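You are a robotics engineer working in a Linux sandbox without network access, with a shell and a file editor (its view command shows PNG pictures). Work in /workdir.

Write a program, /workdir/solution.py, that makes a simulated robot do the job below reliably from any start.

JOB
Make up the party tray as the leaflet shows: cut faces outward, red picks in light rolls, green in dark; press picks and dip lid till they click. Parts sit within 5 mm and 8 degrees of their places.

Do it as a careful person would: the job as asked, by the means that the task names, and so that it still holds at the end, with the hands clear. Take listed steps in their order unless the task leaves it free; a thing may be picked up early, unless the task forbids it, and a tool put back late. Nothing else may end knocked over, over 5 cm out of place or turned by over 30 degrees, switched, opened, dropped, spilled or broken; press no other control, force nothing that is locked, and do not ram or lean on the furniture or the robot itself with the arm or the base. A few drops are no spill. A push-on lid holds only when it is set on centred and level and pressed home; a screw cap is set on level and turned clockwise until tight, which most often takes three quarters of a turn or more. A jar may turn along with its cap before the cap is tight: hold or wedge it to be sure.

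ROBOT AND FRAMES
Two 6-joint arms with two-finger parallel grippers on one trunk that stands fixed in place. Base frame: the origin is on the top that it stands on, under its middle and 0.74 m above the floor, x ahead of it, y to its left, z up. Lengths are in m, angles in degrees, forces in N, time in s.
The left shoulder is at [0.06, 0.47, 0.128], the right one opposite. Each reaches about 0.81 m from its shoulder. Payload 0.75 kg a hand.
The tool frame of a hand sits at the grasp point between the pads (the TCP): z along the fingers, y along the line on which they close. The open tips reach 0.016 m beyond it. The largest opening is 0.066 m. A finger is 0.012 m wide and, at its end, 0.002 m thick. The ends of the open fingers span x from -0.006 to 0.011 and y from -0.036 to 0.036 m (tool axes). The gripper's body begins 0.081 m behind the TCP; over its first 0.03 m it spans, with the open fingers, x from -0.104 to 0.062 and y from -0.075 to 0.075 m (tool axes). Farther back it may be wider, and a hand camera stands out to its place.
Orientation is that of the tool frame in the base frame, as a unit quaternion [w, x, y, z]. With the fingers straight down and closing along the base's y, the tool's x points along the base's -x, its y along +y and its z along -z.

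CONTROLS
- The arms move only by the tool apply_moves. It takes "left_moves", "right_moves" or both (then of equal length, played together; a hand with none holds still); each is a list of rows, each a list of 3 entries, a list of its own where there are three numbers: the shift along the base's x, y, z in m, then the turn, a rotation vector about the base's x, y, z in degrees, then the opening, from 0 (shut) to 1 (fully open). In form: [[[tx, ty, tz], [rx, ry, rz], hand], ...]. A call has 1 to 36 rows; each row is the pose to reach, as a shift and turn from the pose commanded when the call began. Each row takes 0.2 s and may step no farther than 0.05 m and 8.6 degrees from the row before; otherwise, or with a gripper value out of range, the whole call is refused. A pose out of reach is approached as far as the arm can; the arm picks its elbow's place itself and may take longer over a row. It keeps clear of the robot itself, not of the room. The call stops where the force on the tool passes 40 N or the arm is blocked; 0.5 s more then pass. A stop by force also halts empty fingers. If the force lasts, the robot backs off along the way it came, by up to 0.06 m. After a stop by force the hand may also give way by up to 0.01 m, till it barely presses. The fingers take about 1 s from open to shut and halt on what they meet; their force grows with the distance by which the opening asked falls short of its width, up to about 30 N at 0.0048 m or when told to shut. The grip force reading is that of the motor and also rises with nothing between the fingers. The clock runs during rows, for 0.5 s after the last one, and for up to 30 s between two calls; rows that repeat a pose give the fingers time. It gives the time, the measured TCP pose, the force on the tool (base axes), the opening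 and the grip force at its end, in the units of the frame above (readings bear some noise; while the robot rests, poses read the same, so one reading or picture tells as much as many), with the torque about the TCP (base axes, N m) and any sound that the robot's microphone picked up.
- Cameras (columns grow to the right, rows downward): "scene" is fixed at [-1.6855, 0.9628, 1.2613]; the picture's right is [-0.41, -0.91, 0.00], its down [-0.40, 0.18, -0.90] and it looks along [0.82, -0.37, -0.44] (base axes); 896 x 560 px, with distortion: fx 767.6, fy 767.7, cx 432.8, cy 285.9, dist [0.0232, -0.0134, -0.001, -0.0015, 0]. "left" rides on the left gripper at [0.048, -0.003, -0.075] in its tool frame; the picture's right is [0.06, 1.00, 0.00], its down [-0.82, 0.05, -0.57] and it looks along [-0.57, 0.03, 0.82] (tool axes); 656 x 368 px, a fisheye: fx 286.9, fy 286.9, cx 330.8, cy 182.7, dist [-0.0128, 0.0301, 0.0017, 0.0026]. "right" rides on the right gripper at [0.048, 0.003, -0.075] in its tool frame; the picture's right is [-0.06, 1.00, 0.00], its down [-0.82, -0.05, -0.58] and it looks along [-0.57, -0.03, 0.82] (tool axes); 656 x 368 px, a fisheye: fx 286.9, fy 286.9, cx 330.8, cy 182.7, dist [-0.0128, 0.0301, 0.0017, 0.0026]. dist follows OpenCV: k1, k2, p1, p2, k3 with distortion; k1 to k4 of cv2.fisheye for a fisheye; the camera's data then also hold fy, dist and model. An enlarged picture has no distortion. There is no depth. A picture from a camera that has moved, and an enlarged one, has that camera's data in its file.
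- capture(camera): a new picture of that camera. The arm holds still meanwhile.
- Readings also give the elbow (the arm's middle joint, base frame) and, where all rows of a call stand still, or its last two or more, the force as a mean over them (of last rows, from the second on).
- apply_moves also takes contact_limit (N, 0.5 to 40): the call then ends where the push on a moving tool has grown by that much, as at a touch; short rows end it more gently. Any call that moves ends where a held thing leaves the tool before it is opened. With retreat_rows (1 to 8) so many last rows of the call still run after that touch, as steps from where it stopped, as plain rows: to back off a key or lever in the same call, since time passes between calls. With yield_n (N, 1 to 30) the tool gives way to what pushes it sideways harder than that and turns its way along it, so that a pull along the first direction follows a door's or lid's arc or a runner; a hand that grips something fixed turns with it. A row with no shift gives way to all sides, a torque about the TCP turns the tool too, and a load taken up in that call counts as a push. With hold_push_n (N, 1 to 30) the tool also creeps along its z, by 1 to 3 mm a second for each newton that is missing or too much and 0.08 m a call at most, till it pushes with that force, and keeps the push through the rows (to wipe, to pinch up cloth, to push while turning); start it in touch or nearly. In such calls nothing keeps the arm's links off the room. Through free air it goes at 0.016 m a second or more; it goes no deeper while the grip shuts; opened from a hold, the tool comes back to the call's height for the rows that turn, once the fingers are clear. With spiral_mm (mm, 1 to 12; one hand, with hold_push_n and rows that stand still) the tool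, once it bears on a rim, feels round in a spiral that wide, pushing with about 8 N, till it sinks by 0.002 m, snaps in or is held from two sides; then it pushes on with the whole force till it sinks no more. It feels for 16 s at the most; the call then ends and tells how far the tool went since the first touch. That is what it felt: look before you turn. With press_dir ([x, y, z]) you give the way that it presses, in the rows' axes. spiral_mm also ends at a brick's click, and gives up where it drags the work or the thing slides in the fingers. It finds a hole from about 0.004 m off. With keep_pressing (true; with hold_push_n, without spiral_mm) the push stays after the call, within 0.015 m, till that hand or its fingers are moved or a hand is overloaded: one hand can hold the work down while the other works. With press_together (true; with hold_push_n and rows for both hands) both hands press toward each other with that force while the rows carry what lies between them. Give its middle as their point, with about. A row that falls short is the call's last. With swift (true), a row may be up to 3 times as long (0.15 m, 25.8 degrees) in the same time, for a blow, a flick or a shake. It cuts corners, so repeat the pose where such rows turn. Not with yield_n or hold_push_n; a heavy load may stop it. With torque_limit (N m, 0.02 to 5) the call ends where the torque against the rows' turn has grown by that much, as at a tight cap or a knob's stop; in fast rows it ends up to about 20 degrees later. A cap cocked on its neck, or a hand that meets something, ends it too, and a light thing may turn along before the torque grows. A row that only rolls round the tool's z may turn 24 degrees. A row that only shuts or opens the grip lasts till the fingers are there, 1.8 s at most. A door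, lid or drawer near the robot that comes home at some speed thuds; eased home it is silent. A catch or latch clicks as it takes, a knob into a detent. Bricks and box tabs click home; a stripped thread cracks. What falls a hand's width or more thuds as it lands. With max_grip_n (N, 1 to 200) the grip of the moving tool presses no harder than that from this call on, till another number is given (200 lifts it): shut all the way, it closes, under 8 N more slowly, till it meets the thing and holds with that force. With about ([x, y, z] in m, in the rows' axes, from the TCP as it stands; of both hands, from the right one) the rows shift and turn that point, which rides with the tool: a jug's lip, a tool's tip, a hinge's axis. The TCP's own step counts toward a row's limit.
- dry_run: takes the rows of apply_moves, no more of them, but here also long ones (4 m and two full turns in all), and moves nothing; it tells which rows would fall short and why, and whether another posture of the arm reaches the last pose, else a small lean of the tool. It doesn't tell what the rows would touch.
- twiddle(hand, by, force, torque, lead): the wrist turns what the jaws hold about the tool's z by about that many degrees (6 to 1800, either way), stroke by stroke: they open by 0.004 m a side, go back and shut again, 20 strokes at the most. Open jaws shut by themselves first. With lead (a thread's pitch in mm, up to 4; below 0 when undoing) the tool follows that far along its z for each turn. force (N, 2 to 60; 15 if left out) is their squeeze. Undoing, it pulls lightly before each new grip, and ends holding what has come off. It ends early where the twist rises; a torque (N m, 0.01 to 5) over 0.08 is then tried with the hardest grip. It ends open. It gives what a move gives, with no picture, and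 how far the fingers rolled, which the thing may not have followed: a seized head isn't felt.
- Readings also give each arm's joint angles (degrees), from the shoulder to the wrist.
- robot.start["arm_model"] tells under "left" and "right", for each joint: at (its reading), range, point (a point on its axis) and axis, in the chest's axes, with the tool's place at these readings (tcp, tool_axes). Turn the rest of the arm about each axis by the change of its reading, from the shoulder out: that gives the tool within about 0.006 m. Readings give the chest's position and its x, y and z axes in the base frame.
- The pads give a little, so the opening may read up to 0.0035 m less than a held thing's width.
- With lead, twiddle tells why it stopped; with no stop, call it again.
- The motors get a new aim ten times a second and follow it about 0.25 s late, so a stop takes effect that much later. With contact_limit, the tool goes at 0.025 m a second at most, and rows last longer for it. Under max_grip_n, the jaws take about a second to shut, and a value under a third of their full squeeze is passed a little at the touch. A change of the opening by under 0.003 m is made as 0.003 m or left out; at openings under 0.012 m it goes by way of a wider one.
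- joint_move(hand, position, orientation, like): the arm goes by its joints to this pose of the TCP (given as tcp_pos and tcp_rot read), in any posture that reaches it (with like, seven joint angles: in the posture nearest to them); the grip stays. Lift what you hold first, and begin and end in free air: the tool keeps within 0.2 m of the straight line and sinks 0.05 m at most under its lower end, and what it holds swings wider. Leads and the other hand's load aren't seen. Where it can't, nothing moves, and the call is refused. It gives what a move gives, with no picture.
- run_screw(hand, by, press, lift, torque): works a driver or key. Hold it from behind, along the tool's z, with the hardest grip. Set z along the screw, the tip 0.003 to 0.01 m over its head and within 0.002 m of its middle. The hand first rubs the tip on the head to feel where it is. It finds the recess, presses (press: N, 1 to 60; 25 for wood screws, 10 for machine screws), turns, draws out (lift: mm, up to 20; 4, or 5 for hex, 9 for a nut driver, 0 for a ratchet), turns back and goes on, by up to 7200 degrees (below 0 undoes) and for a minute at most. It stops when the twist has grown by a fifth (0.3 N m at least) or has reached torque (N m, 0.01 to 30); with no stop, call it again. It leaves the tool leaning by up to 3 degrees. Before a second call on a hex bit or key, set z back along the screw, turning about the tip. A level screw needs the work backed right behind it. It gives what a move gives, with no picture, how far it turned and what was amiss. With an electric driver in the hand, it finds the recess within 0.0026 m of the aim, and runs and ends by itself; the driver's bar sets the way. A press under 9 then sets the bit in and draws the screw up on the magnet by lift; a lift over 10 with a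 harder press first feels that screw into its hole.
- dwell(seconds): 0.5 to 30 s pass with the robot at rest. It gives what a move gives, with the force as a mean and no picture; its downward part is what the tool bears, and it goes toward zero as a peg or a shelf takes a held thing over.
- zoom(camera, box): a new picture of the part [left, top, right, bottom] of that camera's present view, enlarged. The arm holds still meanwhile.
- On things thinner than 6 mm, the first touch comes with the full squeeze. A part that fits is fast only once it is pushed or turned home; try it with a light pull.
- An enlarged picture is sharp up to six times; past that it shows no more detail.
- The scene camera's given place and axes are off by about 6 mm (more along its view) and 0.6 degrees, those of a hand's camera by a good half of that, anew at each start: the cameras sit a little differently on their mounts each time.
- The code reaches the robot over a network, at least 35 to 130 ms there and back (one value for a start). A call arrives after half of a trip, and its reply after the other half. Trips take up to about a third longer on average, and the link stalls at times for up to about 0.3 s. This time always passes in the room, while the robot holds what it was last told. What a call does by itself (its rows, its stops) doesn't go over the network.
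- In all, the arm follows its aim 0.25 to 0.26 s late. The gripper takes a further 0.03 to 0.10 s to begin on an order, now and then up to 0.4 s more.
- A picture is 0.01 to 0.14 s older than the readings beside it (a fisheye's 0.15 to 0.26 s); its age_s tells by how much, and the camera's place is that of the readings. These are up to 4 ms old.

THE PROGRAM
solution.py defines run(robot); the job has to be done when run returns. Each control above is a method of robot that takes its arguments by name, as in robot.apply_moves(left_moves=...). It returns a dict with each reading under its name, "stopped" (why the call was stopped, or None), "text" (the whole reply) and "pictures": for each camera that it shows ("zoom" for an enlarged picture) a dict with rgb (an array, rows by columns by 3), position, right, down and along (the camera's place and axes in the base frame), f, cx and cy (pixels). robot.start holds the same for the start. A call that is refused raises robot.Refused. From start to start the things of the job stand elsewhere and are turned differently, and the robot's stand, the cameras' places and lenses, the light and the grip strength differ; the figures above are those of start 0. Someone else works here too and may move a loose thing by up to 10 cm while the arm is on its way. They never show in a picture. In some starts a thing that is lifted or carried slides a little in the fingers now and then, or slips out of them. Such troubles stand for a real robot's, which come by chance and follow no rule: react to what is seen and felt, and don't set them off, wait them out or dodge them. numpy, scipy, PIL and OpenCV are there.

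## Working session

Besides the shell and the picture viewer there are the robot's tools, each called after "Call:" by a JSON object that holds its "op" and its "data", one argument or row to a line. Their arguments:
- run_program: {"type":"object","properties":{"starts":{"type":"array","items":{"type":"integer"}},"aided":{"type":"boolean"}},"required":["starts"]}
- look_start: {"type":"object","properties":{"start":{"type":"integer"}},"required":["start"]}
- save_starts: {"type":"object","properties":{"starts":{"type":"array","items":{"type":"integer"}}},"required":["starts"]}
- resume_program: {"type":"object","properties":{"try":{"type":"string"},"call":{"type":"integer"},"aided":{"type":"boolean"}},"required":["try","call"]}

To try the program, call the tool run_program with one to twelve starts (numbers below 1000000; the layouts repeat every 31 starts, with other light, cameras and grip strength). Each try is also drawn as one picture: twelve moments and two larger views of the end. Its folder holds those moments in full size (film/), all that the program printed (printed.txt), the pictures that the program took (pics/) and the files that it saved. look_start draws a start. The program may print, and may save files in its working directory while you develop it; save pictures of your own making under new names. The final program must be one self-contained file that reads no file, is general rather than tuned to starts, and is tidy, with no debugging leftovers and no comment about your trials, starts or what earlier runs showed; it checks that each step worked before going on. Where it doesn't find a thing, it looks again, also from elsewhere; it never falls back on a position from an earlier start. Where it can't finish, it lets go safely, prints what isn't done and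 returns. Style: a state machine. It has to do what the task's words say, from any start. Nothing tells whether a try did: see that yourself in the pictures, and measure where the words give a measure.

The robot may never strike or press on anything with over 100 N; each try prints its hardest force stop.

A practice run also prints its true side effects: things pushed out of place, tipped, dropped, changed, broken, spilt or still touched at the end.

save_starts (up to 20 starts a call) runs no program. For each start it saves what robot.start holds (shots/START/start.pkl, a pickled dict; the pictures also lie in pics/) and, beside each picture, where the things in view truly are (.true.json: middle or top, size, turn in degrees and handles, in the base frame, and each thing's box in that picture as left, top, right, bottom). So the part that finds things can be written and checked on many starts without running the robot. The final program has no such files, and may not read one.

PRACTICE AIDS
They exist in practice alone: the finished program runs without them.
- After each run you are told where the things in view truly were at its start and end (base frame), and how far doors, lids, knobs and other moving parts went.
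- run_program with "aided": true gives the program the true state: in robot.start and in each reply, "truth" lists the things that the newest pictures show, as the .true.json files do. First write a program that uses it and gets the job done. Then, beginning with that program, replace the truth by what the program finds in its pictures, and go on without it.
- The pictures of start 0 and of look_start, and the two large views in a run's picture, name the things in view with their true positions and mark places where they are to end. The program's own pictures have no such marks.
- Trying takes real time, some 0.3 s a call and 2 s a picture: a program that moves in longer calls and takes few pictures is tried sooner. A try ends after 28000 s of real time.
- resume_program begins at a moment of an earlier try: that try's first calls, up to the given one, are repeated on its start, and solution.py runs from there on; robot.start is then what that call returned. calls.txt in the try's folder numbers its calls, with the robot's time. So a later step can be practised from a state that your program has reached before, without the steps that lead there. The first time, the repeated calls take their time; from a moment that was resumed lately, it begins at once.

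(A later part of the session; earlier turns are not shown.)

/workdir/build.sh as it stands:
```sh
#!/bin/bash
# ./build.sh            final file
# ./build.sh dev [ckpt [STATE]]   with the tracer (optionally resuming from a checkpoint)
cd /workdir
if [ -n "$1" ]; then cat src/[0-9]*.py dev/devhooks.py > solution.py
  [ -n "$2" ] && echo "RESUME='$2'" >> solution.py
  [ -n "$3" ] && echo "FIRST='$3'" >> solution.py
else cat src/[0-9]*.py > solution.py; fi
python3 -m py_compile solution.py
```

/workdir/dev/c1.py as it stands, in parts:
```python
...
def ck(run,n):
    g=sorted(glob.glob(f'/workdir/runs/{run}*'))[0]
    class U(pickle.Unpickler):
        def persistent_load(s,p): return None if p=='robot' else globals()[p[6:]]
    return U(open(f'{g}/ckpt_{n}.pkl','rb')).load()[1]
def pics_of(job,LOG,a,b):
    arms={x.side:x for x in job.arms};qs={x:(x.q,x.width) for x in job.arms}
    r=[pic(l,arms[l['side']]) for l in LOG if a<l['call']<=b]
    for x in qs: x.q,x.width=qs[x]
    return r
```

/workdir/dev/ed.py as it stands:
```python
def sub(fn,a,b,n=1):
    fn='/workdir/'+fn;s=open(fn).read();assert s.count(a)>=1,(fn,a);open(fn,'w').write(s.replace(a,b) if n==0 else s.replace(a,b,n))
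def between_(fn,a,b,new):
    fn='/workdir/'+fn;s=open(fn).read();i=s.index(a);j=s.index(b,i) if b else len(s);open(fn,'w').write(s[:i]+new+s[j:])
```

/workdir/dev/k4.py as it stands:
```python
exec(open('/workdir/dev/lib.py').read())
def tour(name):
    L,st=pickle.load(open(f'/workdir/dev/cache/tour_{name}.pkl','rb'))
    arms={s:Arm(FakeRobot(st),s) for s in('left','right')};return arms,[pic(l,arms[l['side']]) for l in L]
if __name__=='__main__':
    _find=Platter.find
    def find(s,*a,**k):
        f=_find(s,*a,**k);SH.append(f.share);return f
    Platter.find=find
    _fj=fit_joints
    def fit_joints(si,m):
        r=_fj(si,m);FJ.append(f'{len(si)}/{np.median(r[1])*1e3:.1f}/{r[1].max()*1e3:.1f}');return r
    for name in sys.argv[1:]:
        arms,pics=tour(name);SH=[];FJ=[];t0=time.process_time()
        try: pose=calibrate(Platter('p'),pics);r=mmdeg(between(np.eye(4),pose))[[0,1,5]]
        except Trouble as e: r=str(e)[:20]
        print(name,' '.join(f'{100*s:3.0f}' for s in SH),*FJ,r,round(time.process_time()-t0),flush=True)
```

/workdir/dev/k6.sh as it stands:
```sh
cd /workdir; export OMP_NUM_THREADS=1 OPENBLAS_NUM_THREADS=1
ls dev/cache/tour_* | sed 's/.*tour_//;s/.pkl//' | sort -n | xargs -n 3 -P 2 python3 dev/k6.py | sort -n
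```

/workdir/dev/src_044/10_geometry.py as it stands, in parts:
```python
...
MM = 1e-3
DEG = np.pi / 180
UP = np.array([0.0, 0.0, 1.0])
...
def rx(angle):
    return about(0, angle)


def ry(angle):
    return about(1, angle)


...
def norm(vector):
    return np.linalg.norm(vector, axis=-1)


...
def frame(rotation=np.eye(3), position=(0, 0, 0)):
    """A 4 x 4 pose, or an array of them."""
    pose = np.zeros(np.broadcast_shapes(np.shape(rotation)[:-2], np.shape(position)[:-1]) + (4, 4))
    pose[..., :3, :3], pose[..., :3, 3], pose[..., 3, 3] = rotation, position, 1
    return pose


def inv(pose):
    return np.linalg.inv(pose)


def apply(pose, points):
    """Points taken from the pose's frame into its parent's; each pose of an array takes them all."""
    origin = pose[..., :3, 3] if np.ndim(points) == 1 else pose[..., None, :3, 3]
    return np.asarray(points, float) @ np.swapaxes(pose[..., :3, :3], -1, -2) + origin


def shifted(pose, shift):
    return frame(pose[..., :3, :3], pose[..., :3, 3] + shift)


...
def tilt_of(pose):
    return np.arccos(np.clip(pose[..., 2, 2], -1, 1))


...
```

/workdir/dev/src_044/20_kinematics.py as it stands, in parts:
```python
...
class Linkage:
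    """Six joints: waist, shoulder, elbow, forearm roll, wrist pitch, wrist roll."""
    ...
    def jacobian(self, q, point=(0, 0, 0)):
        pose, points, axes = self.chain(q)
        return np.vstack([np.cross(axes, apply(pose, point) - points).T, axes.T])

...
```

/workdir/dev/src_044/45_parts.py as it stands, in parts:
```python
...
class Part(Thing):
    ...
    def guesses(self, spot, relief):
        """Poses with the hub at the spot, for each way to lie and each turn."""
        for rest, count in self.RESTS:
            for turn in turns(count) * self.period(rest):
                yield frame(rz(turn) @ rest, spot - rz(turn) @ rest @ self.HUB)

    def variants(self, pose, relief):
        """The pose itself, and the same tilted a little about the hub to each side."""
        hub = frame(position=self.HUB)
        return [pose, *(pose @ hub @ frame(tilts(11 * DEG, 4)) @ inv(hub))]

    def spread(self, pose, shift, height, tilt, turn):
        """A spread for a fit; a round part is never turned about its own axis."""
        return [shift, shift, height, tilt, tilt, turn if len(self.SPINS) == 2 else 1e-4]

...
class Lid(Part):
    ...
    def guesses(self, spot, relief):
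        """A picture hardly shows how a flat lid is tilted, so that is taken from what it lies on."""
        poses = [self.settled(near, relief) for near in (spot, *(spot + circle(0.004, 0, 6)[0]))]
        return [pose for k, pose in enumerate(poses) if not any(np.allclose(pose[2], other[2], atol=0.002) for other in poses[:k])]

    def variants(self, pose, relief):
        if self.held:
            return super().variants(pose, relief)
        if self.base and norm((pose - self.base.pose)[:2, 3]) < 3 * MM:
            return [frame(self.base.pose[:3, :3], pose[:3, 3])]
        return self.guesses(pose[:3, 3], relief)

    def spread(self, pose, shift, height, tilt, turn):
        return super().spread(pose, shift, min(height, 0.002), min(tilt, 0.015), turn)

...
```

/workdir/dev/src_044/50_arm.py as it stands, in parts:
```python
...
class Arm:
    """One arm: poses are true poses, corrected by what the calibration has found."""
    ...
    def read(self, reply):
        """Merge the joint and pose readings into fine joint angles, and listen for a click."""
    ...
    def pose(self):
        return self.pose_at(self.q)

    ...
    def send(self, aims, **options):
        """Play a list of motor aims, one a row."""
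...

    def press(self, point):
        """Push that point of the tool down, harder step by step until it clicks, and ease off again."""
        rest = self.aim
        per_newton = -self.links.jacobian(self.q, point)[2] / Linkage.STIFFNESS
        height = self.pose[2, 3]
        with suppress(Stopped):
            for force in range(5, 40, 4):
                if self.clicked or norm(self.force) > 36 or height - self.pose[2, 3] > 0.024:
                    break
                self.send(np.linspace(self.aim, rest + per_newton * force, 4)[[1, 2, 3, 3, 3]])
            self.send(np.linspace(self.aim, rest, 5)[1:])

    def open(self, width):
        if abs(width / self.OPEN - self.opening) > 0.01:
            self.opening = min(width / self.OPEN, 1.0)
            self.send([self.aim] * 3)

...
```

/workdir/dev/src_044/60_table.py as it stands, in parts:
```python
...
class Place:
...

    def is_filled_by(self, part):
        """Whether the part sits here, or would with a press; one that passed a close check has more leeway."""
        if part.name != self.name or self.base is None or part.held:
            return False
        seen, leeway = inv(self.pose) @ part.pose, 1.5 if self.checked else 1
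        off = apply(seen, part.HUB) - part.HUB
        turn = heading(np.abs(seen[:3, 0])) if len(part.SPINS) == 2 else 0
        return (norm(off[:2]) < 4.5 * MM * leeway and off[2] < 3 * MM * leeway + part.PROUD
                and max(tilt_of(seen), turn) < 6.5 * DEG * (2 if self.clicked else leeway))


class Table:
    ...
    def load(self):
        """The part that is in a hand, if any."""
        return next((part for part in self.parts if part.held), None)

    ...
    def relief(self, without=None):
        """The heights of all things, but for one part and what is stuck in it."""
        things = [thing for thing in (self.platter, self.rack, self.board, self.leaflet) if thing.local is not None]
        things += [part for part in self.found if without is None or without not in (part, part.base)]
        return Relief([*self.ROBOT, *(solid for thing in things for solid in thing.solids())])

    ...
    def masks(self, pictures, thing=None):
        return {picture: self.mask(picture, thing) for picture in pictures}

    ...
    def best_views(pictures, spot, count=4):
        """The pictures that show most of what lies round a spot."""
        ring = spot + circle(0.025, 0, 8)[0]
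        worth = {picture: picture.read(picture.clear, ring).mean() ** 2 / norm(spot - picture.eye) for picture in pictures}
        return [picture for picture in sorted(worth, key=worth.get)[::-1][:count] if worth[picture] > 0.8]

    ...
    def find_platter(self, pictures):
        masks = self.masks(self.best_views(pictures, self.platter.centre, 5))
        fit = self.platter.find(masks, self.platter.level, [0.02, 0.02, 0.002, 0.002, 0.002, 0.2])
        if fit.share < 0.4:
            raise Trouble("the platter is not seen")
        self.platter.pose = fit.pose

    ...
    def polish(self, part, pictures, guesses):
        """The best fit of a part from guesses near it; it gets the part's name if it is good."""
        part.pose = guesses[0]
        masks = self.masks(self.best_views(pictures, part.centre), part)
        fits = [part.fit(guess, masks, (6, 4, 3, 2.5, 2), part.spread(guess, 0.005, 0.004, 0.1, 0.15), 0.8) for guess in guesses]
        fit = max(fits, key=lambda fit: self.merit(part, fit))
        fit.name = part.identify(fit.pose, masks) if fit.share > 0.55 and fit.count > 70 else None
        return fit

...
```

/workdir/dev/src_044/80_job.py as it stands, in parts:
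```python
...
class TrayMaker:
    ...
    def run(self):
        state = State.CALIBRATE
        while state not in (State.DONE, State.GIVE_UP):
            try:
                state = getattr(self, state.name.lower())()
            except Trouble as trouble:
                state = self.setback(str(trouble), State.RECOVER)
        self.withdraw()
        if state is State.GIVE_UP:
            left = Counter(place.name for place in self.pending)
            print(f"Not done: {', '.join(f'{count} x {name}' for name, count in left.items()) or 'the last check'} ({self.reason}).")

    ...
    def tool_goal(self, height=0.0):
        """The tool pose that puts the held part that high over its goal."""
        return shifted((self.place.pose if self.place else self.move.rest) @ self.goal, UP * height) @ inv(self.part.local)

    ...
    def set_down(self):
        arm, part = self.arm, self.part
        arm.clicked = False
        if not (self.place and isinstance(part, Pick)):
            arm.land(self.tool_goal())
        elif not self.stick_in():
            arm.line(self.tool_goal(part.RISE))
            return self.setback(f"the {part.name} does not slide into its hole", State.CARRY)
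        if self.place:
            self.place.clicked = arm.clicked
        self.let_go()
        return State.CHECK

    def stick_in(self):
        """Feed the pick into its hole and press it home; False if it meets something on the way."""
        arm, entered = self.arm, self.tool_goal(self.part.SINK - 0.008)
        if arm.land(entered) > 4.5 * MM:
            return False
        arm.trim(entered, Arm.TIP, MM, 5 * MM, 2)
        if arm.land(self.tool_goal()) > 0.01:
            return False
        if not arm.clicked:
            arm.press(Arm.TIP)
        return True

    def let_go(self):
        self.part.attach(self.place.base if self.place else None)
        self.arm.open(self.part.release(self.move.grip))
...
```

```bash
cd /workdir && python3 - <<'E'
exec(open('/workdir/dev/ed.py').read())
between_('src/50_arm.py','    def press(self, point):','    def open(self','''    def press(self, home):
        """Push the fingertips down, harder step by step until it clicks or they slip past home, and ease off."""
        rest = self.aim
        per_newton = -self.links.jacobian(self.q, self.TIP)[2] / Linkage.STIFFNESS
        with suppress(Stopped):
            for force in range(5, 40, 4):
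                if self.clicked or norm(self.force) > 36 or self.pose[2, 3] < home[2, 3] - 0.008:
                    break
                self.send(np.linspace(self.aim, rest + per_newton * force, 4)[[1, 2, 3, 3, 3]])
            self.send(np.linspace(self.aim, rest, 5)[1:])

''')
sub('src/60_table.py','''    def is_filled_by(self, part):''','''    def receive(self, part, clicked):
        """A part is home once it has clicked, and never lower than that, however it slid in the fingers."""
        self.clicked, rise = clicked, self.pose[2, 3] - part.pose[2, 3]
        if clicked or rise > 0:
            part.pose = shifted(part.pose, UP * rise)

    def is_filled_by(self, part):''')
sub('src/80_job.py','''            self.place.clicked = arm.clicked
''','''            self.place.receive(part, arm.clicked)
''')
sub('src/80_job.py','''            arm.press(Arm.TIP)
        return True''','''            arm.press(self.tool_goal())
        return True''')
sub('src/80_job.py','''        arm.press(Arm.TIP)
        place.clicked = arm.clicked
        if place.clicked:
            part.pose = shifted(part.pose, UP * (place.pose[2, 3] - part.pose[2, 3]))
''','''        arm.press(place.pose @ hold)
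        place.receive(part, arm.clicked)
''')
E
cat > dev/i4.py <<'E'
exec(open('/workdir/dev/c1.py').read())
for run in sys.argv[1:]:
    LOG,_=load(run);L=open(f'/workdir/runs/{run}/out.txt').read()
    for n in map(int,re.findall(r'INSPECT #(\d+)',L)):
        job=ck(run,n);T=job.table;pics=pics_of(job,[l for l in LOG if l['tag']=='survey'],n,n+20)[:5]
        T.find_platter(pics);row=[]
        for k,pl in enumerate(T.places[2:8]):
            part=pl.part;before=part.pose
            fit=T.polish(part,pics,part.variants(part.pose,T.relief(part)));seen=inv(pl.pose)@fit.pose;off=(apply(seen,part.HUB)-part.HUB)/MM
            part.pose=before;masks=T.masks(T.best_views(pics,part.centre),part)
            f2=part.fit(before,masks,(3,2.5,2),part.spread(before,0.005, 0.004, 0.02, 0.15),.8);s2=inv(pl.pose)@f2.pose;o2=(apply(s2,part.HUB)-part.HUB)/MM
            # the same with the roll truly tilted/shifted: does a tight fit from a wrong pose score lower?
            wrong=[]
            for d in (frame(rx(8*DEG)),frame(ry(8*DEG)),frame(rx(-8*DEG)),frame(ry(-8*DEG))):
                g=before@frame(position=part.HUB)@d@frame(position=-part.HUB)
                wrong.append(part.fit(shifted(g,-UP*.003),masks,(3,2.5,2),part.spread(before,0.005, 0.004, 0.02, 0.15),.8).share)
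            print(run,n,k,f'{fit.share:.2f}/{fit.count} xy {norm(off[:2]):.1f} z {off[2]:.1f} tilt {tilt_of(seen)/DEG:.1f} | {f2.share:.2f} xy {norm(o2[:2]):.1f} z {o2[2]:.1f} tilt {tilt_of(s2)/DEG:.1f} | wrong {max(wrong):.2f}')
E
export OMP_NUM_THREADS=1 OPENBLAS_NUM_THREADS=1; (python3 dev/i4.py 044_start79 044_start78 043_start68 > /tmp/a.txt & python3 dev/i4.py 044_start77 044_start76 043_start70 > /tmp/b.txt; wait); cat /tmp/a.txt /tmp/b.txt | awk '$10>3.0 || $12<0.7' ; cat /tmp/a.txt /tmp/b.txt | wc -l; cat /tmp/a.txt /tmp/b.txt | awk '{split($4,a,"/"); print a[1]-$NF}' | sort -n | head -12 | tr '\n' ' '
```

```text
044_start79 481 1 0.82/173 xy 1.0 z 2.5 tilt 3.8 | 0.82 xy 0.6 z 1.3 tilt 0.5 | wrong 0.80
044_start79 481 5 0.76/258 xy 1.9 z 0.7 tilt 12.1 | 0.78 xy 1.6 z 1.5 tilt 0.6 | wrong 0.73
044_start79 524 2 0.88/268 xy 0.6 z 1.4 tilt 3.6 | 0.88 xy 0.8 z 1.6 tilt 0.7 | wrong 0.83
044_start79 524 3 0.87/155 xy 2.2 z 0.1 tilt 4.4 | 0.79 xy 1.2 z 0.0 tilt 0.4 | wrong 0.82
044_start78 503 4 0.79/240 xy 2.0 z 0.4 tilt 3.3 | 0.83 xy 2.2 z -0.0 tilt 0.2 | wrong 0.74
043_start68 477 2 0.96/139 xy 2.1 z 1.9 tilt 3.1 | 0.96 xy 2.1 z 1.4 tilt 0.8 | wrong 0.86
043_start70 506 0 0.86/303 xy 1.9 z 0.8 tilt 3.4 | 0.84 xy 1.9 z 0.9 tilt 0.5 | wrong 0.80
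043_start70 506 1 0.84/172 xy 3.2 z 3.6 tilt 5.6 | 0.73 xy 1.9 z 1.4 tilt 0.7 | wrong 0.78
043_start70 506 5 0.85/282 xy 1.6 z 2.5 tilt 3.3 | 0.81 xy 1.5 z 0.9 tilt 0.6 | wrong 0.78
78
0.01 0.01 0.02 0.03 0.05 0.05 0.05 0.05 0.05 0.06 0.06 0.06 
```

```bash
cd /workdir && python3 - <<'E'
exec(open('/workdir/dev/ed.py').read())
sub('src/60_table.py','''        fits = [part.fit(guess, masks, (6, 4, 3, 2.5, 2), part.spread(guess, 0.005, 0.004, 0.1, 0.15), 0.8) for guess in guesses]
''','''        fits = [part.fit(guess, masks, (6, 4, 3, 2.5, 2), part.spread(guess, 0.005, 0.004, tilt, 0.15), 0.8)
                for guess, tilt in [*product(guesses, [0.1]), (guesses[0], 0.02)]]
''')
E
export OMP_NUM_THREADS=1 OPENBLAS_NUM_THREADS=1; (python3 dev/i4.py 044_start79 044_start78 043_start68 > /tmp/a.txt & python3 dev/i4.py 044_start77 044_start76 043_start70 > /tmp/b.txt; wait); cat /tmp/a.txt /tmp/b.txt | awk '$10>3.0 || $12<0.7'; cat dev/k6.py; ls dev/cache | wc -l; ls /tmp/k6* dev/k6* 
```

```text
044_start79 481 1 0.82/173 xy 1.0 z 2.5 tilt 3.8 | 0.82 xy 0.6 z 1.3 tilt 0.5 | wrong 0.80
044_start79 524 2 0.88/268 xy 0.6 z 1.4 tilt 3.6 | 0.88 xy 0.8 z 1.6 tilt 0.7 | wrong 0.83
044_start79 524 3 0.87/155 xy 2.2 z 0.1 tilt 4.4 | 0.79 xy 1.2 z 0.0 tilt 0.4 | wrong 0.82
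043_start68 477 2 0.96/139 xy 2.1 z 1.9 tilt 3.1 | 0.96 xy 2.1 z 1.4 tilt 0.8 | wrong 0.86
043_start70 506 0 0.86/303 xy 1.9 z 0.8 tilt 3.4 | 0.84 xy 1.9 z 0.9 tilt 0.5 | wrong 0.80
043_start70 506 1 0.84/172 xy 3.2 z 3.6 tilt 5.6 | 0.73 xy 1.9 z 1.4 tilt 0.7 | wrong 0.78
043_start70 506 5 0.85/282 xy 1.6 z 2.5 tilt 3.3 | 0.81 xy 1.5 z 0.9 tilt 0.6 | wrong 0.78
import sys
args=sys.argv[1:]
exec(open('/workdir/dev/k4.py').read().split("if __name__")[0])
NM={'ham':'light roll','tur':'dark roll','hon':'dip cup','dip':'dip lid','bea':'pick'}
for name in args:
    L,st=pickle.load(open(f'/workdir/dev/cache/tour_{name}.pkl','rb'));j=TrayMaker(FakeRobot(st));A={a.side:a for a in j.arms}
    pics=[pic(l,A[l['side']]) for l in L];T=j.table;t0=time.process_time();W=[]
    def wood(m,s): W.append(RackBoard.wood(T.rack,m,s));return W[-1]
    T.rack.wood=wood
    T.platter.pose=calibrate(T.platter,pics);j.pictures=pics;r=j.survey();out=[]
    tr=truth(int(name.split('_')[0]));sh=(T.platter.centre-[x for x in tr if 'platter' in x['name']][0]['centre'])*[1,1,0]
    for p in T.parts:
        if p.local is None: out.append('MISSING '+p.name);continue
        c=apply(p.pose,[0,0,p.HEIGHT/2])
        m=min((x for x in tr if NM.get(x['name'][:3],'-') in p.name),key=lambda x:norm(x['centre']+sh-c),default=None)
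        if m and norm(m['centre']+sh-c)<.025:
            if norm(m['centre']+sh-c)>.013 or abs(tilt_of(p.pose)/DEG-m['tilt'])>6: out.append(f"{p.name} {((c-m['centre']-sh)*1e3).round()} {tilt_of(p.pose)/DEG:.0f}/{m['tilt']}")
        elif 'pick' not in p.name or abs(c[2]-.046)>.003: out.append(f'{p.name} at {c} {tilt_of(p.pose)/DEG:.0f}')
    print(name,round(time.process_time()-t0),'s',np.round(W,2),*out,flush=True)
50
/tmp/k6.txt
dev/k6.py
dev/k6.sh
```

```bash
cd /workdir && python3 - <<'E'
exec(open('/workdir/dev/ed.py').read())
sub('src/80_job.py','''            except Trouble as trouble:
                state = self.setback''','''            except (Trouble, np.linalg.LinAlgError, cv2.error) as trouble:
                state = self.setback''')
E
./build.sh && cp /tmp/k6.txt /tmp/k6_old.txt; timeout 570 bash dev/k6.sh > /tmp/k6.txt; wc -l /tmp/k6.txt
```

```text
0 /tmp/k6.txt
```

```bash
cd /workdir && pkill -f dev/k6.py; sleep 1; bash dev/k6.sh > /tmp/k6.txt; wc -l /tmp/k6.txt
```

```text
Still running in the background as job /tmp/bash_jobs.1000/bcbbfda09c81 (pid 3826).
```

```bash
cd /workdir && echo NEW; grep -v '\]$' /tmp/k6.txt; wc -l < /tmp/k6.txt; echo OLD; grep -v '\]$' /tmp/k6_old.txt; wc -l < /tmp/k6_old.txt; awk '{print $2}' /tmp/k6.txt | sort -n | tr '\n' ' '
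```

```text
NEW
49_0 47 s [0.18 0.39] dark roll [-16.   6.   4.] 1/0 dark roll [-14.   1.   1.] 10/11
34
OLD
49_0 37 s [0.18 0.39] dark roll [-16.   6.   4.] 1/0 dark roll [-14.   1.   1.] 10/11
34
42 43 43 43 43 43 45 45 45 46 46 46 46 46 47 47 47 47 48 48 48 48 49 49 49 50 50 50 51 52 52 53 62 63 
```

```bash
cd /workdir && ./build.sh && python3 - <<'E'
import ast,re,collections
s=open('solution.py').read();t=ast.parse(s)
names=collections.Counter(re.findall(r'[A-Za-z_]\w*',re.sub(r'""".*?"""','',s,flags=re.S)))
for n in ast.walk(t):
    if isinstance(n,(ast.FunctionDef,ast.ClassDef)) and names[n.name]<2: print('unused',n.name)
    if isinstance(n,ast.Name) and isinstance(n.ctx,ast.Store) and names[n.id]<2: print('unused var',n.id,n.lineno)
    if isinstance(n,(ast.Import,ast.ImportFrom)):
        for a in n.names:
            if names[a.asname or a.name]<2: print('unused import',a.name)
    if isinstance(n,ast.FunctionDef):
        used={x.id for x in ast.walk(n) if isinstance(x,ast.Name) and isinstance(x.ctx,ast.Load)}
        st={x.id for x in ast.walk(n) if isinstance(x,ast.Name) and isinstance(x.ctx,ast.Store)}|{a.arg for a in n.args.args}
        if st-used-{'_','self'}: print(n.name,n.lineno,st-used-{'_','self'})
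L=[len(l) for l in s.split('\n')]
print(len(L),[(k,sum(l>k for l in L)) for k in (100,110,120,125,130,135)])
print([n.name for n in ast.walk(t) if isinstance(n,(ast.FunctionDef,ast.ClassDef)) and not ast.get_docstring(n) and n.end_lineno-n.lineno>6])
E
awk 'length>120{print FILENAME":"FNR": "$0}' src/[0-9]*.py | cut -c5- | sed 's/:  */: /'
```

```text
guesses 777 {'relief'}
variants 783 {'relief'}
spread 788 {'pose'}
identify 800 {'pose', 'masks'}
unused survey
unused choose
unused approach
unused grasp
unused line_up
unused set_down
unused inspect
unused recover
2041 [(100, 193), (110, 101), (120, 41), (125, 24), (130, 12), (135, 6)]
['Cup', 'Lid', 'Pick', 'State', '__init__', '__init__', 'linearised', '__init__', '__init__', 'match', '__init__', 'match', '__init__', 'run', 'calibrate', 'survey', 'choose', 'approach', 'grasp', 'carry', 'line_up', 'set_down', 'press']
30_picture.py:111: rings = [piece[cv2.convexHull(self.project(piece).astype(np.float32), returnPoints=False)[:, 0]] for piece in pieces]
30_picture.py:148: offset = steps[best + 1] + pitch * np.clip((before - after) / 2 / np.minimum(before - 2 * peak + after, -1e-9), -1, 1)
30_picture.py:150: cross = self.sample(image, found[:, None] + 1.5 * np.stack([normals, -normals, *(normals[:, ::-1] * [[[1, -1]], [[-1, 1]]])], 1))
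35_overhead.py:107: stack = np.array([score * (floor < height + 0.008) * (floor > height - 0.06) for height, score in scores.items()])
40_things.py:40: points, along, outward = apply(pose, points), np.cross(normal, outward) @ pose[:3, :3].T, outward @ pose[:3, :3].T
40_things.py:108: walls = [(points, outward * side) for side, (points, outward) in ((-1, circle(0.0215, 0.0095)), (1, circle(0.0258, 0.0103)))]
40_things.py:141: rows.append(picture.edges(picture.grey, *self.line(pose, picture, points[shown], outward[shown]), reach, sign, faint, mask))
40_things.py:150: fits = [self.fit(start @ frame(rz(turn)), masks, (6, 4), spread) for start in starts for turn in np.arange(-28, 30, 4) * DEG]
40_things.py:153: fit = max((self.fit(guess, masks, (6, 5, 4, 3, 2, 1.5), spread, 0.4) for guess in guesses), key=lambda fit: fit.count)
45_parts.py:113: views = {picture: mask for picture, mask in masks.items() if self.faces(pose, picture, UP * self.HEIGHT, UP) > 0.15}
45_parts.py:137: image, sign = (picture.warm, -1) if reach > near else (picture.vivid if reach > picture.f / 170 else picture.colour, 0)
45_parts.py:169: rows.append(picture.edges(picture.blue, *self.line(pose, picture, *circle(0.0235, self.HEIGHT, 50)), reach, 1, 0.05, mask))
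45_parts.py:189: return [pose for k, pose in enumerate(poses) if not any(np.allclose(pose[2], other[2], atol=0.002) for other in poses[:k])]
45_parts.py:202: return list(overhead.peaks(overhead.rings([0.006, 0.014, 0.024, 0.036, 0.048, 0.064], 0.025, 0.032), 0.04, 0.025, 12))
45_parts.py:207: return self.name if tone > 0.7 and self.mean_over(top, masks, lambda picture: picture.tint(0, 2)) < 0.3 else None
45_parts.py:215: picture.edges(picture.colour, points[skirt], pixels[skirt], normals[skirt], near, 0, 0.03, mask)])
50_arm.py:29: finger = np.vstack([np.c_[back + (front - back) * x, thick * y, z] for x, y in lattice([0, 0.33, 0.67, 1], [0, 1])])
50_arm.py:30: body = (block(np.linspace(-35, 35, 7), np.linspace(-75, 75, 13), [-81]), block((-35, 0, 35), (-75, -40, 40, 75), [-125]),
50_arm.py:32: block((30, 42, 54, 66), np.linspace(-25, 25, 6), [-66]), block([66], np.linspace(-25, 25, 6), (-83, -100)),
50_arm.py:107: self.slack = np.where(np.abs(q - last) > 0.002 * DEG, np.clip(self.slack + 40 * (q - last), -stick, stick), self.slack / 2)
55_calibration.py:29: seen = np.vstack([picture.read(picture.rgb, top) * picture.read(picture.clear, top)[:, None] for picture in pictures])
55_calibration.py:48: return np.array([between(pose, picture.arm.pose_at(picture.q) @ picture.arm.mount @ seen) for picture, seen in sightings])
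55_calibration.py:50: noise = np.array([np.repeat([0.5 * MM, 0.15 * DEG], 3) * max(1, norm(seen[:3, 3]) / 0.3) ** 2 for _, seen in sightings])
55_calibration.py:55: x = least_squares(lambda x: np.r_[(misses(x) / noise).ravel(), x / spread] / 2, x, loss=loss, x_scale=np.minimum(spread, 0.05)).x
55_calibration.py:69: views = [picture for picture in pictures if picture.read(picture.clear, apply(ahead, platter.CREST[0])).mean() > 0.5]
60_table.py:114: worth = {picture: picture.read(picture.clear, ring).mean() ** 2 / norm(spot - picture.eye) for picture in pictures}
60_table.py:123: self.leaflet.locate(masks, lattice(np.arange(0.5, 0.64, step), np.arange(-0.16, 0.16, step), np.arange(-9, 10, 3) * DEG))
60_table.py:153: fits = [part.fit(guess, masks, (20, 14, 9, 6, 4), part.spread(guess, 0.012, 0.007, 0.3, 0.4), 1.0) for guess in guesses]
60_table.py:232: return [part.fit(guess, masks, reaches, part.spread(guess, shift, height, tilt, turn), 0.9) for guess in guesses]
60_table.py:259: fit = max([fit] + [self.platter.fit(guess, masks, (3, 2, 1.5), spread, 0.7) for guess in guesses], key=lambda fit: fit.share)
70_planner.py:38: room[spare > stretch] = relief.room(apply(poses[spare > stretch, :3], shape), ramp(-shape[:, 2], -0.013, 0.03)).min(1)
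70_planner.py:46: holds = np.array([spins[:, None] @ part.holds(grip._replace(cant=0) if letting_go else grip) for grip in part.GRIPS])
70_planner.py:85: for move in self.carries(part, pose, self.rests(part, relief, part.RESTS[not part.STANDS:3 if fallen else 1]), relief):
70_planner.py:96: reliefs = {part: self.table.relief(part) for part in self.table.found if part.name == places[0].name and part not in seated}
70_planner.py:97: moves = [move for part, relief in reliefs.items() for move in self.carries(part, part.lifted(relief), places, relief)]
70_planner.py:112: cost = self.rate(move.arm, relief, goals @ inv(part.local), part.release(move.grip), part.RISE, Arm.STRETCH / 2)
70_planner.py:119: tools = part.pose @ frame(rz(turns(24)))[:, None] @ part.holds(Grip(0, part.HEIGHT / MM, Arm.TIP[2] / MM, 0, 0, 0))
70_planner.py:155: outs, ins = ([q] + [arm.solve(pose) for pose in self.raised(arm, arm.pose_at(q), (0.03, 0.06, 0.1, 0.15))] for q in (start, end))
70_planner.py:158: cost, out, in_ = min((leaving[a] + strain(outs[a], ins[b]) + arriving[b], a, b) for a, b in product(range(len(outs)), range(len(ins))))
80_job.py:52: print(f"Not done: {', '.join(f'{count} x {name}' for name, count in left.items()) or 'the last check'} ({self.reason}).")
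80_job.py:102: return shifted((self.place.pose if self.place else self.move.rest) @ self.goal, UP * height) @ inv(self.part.local)
```

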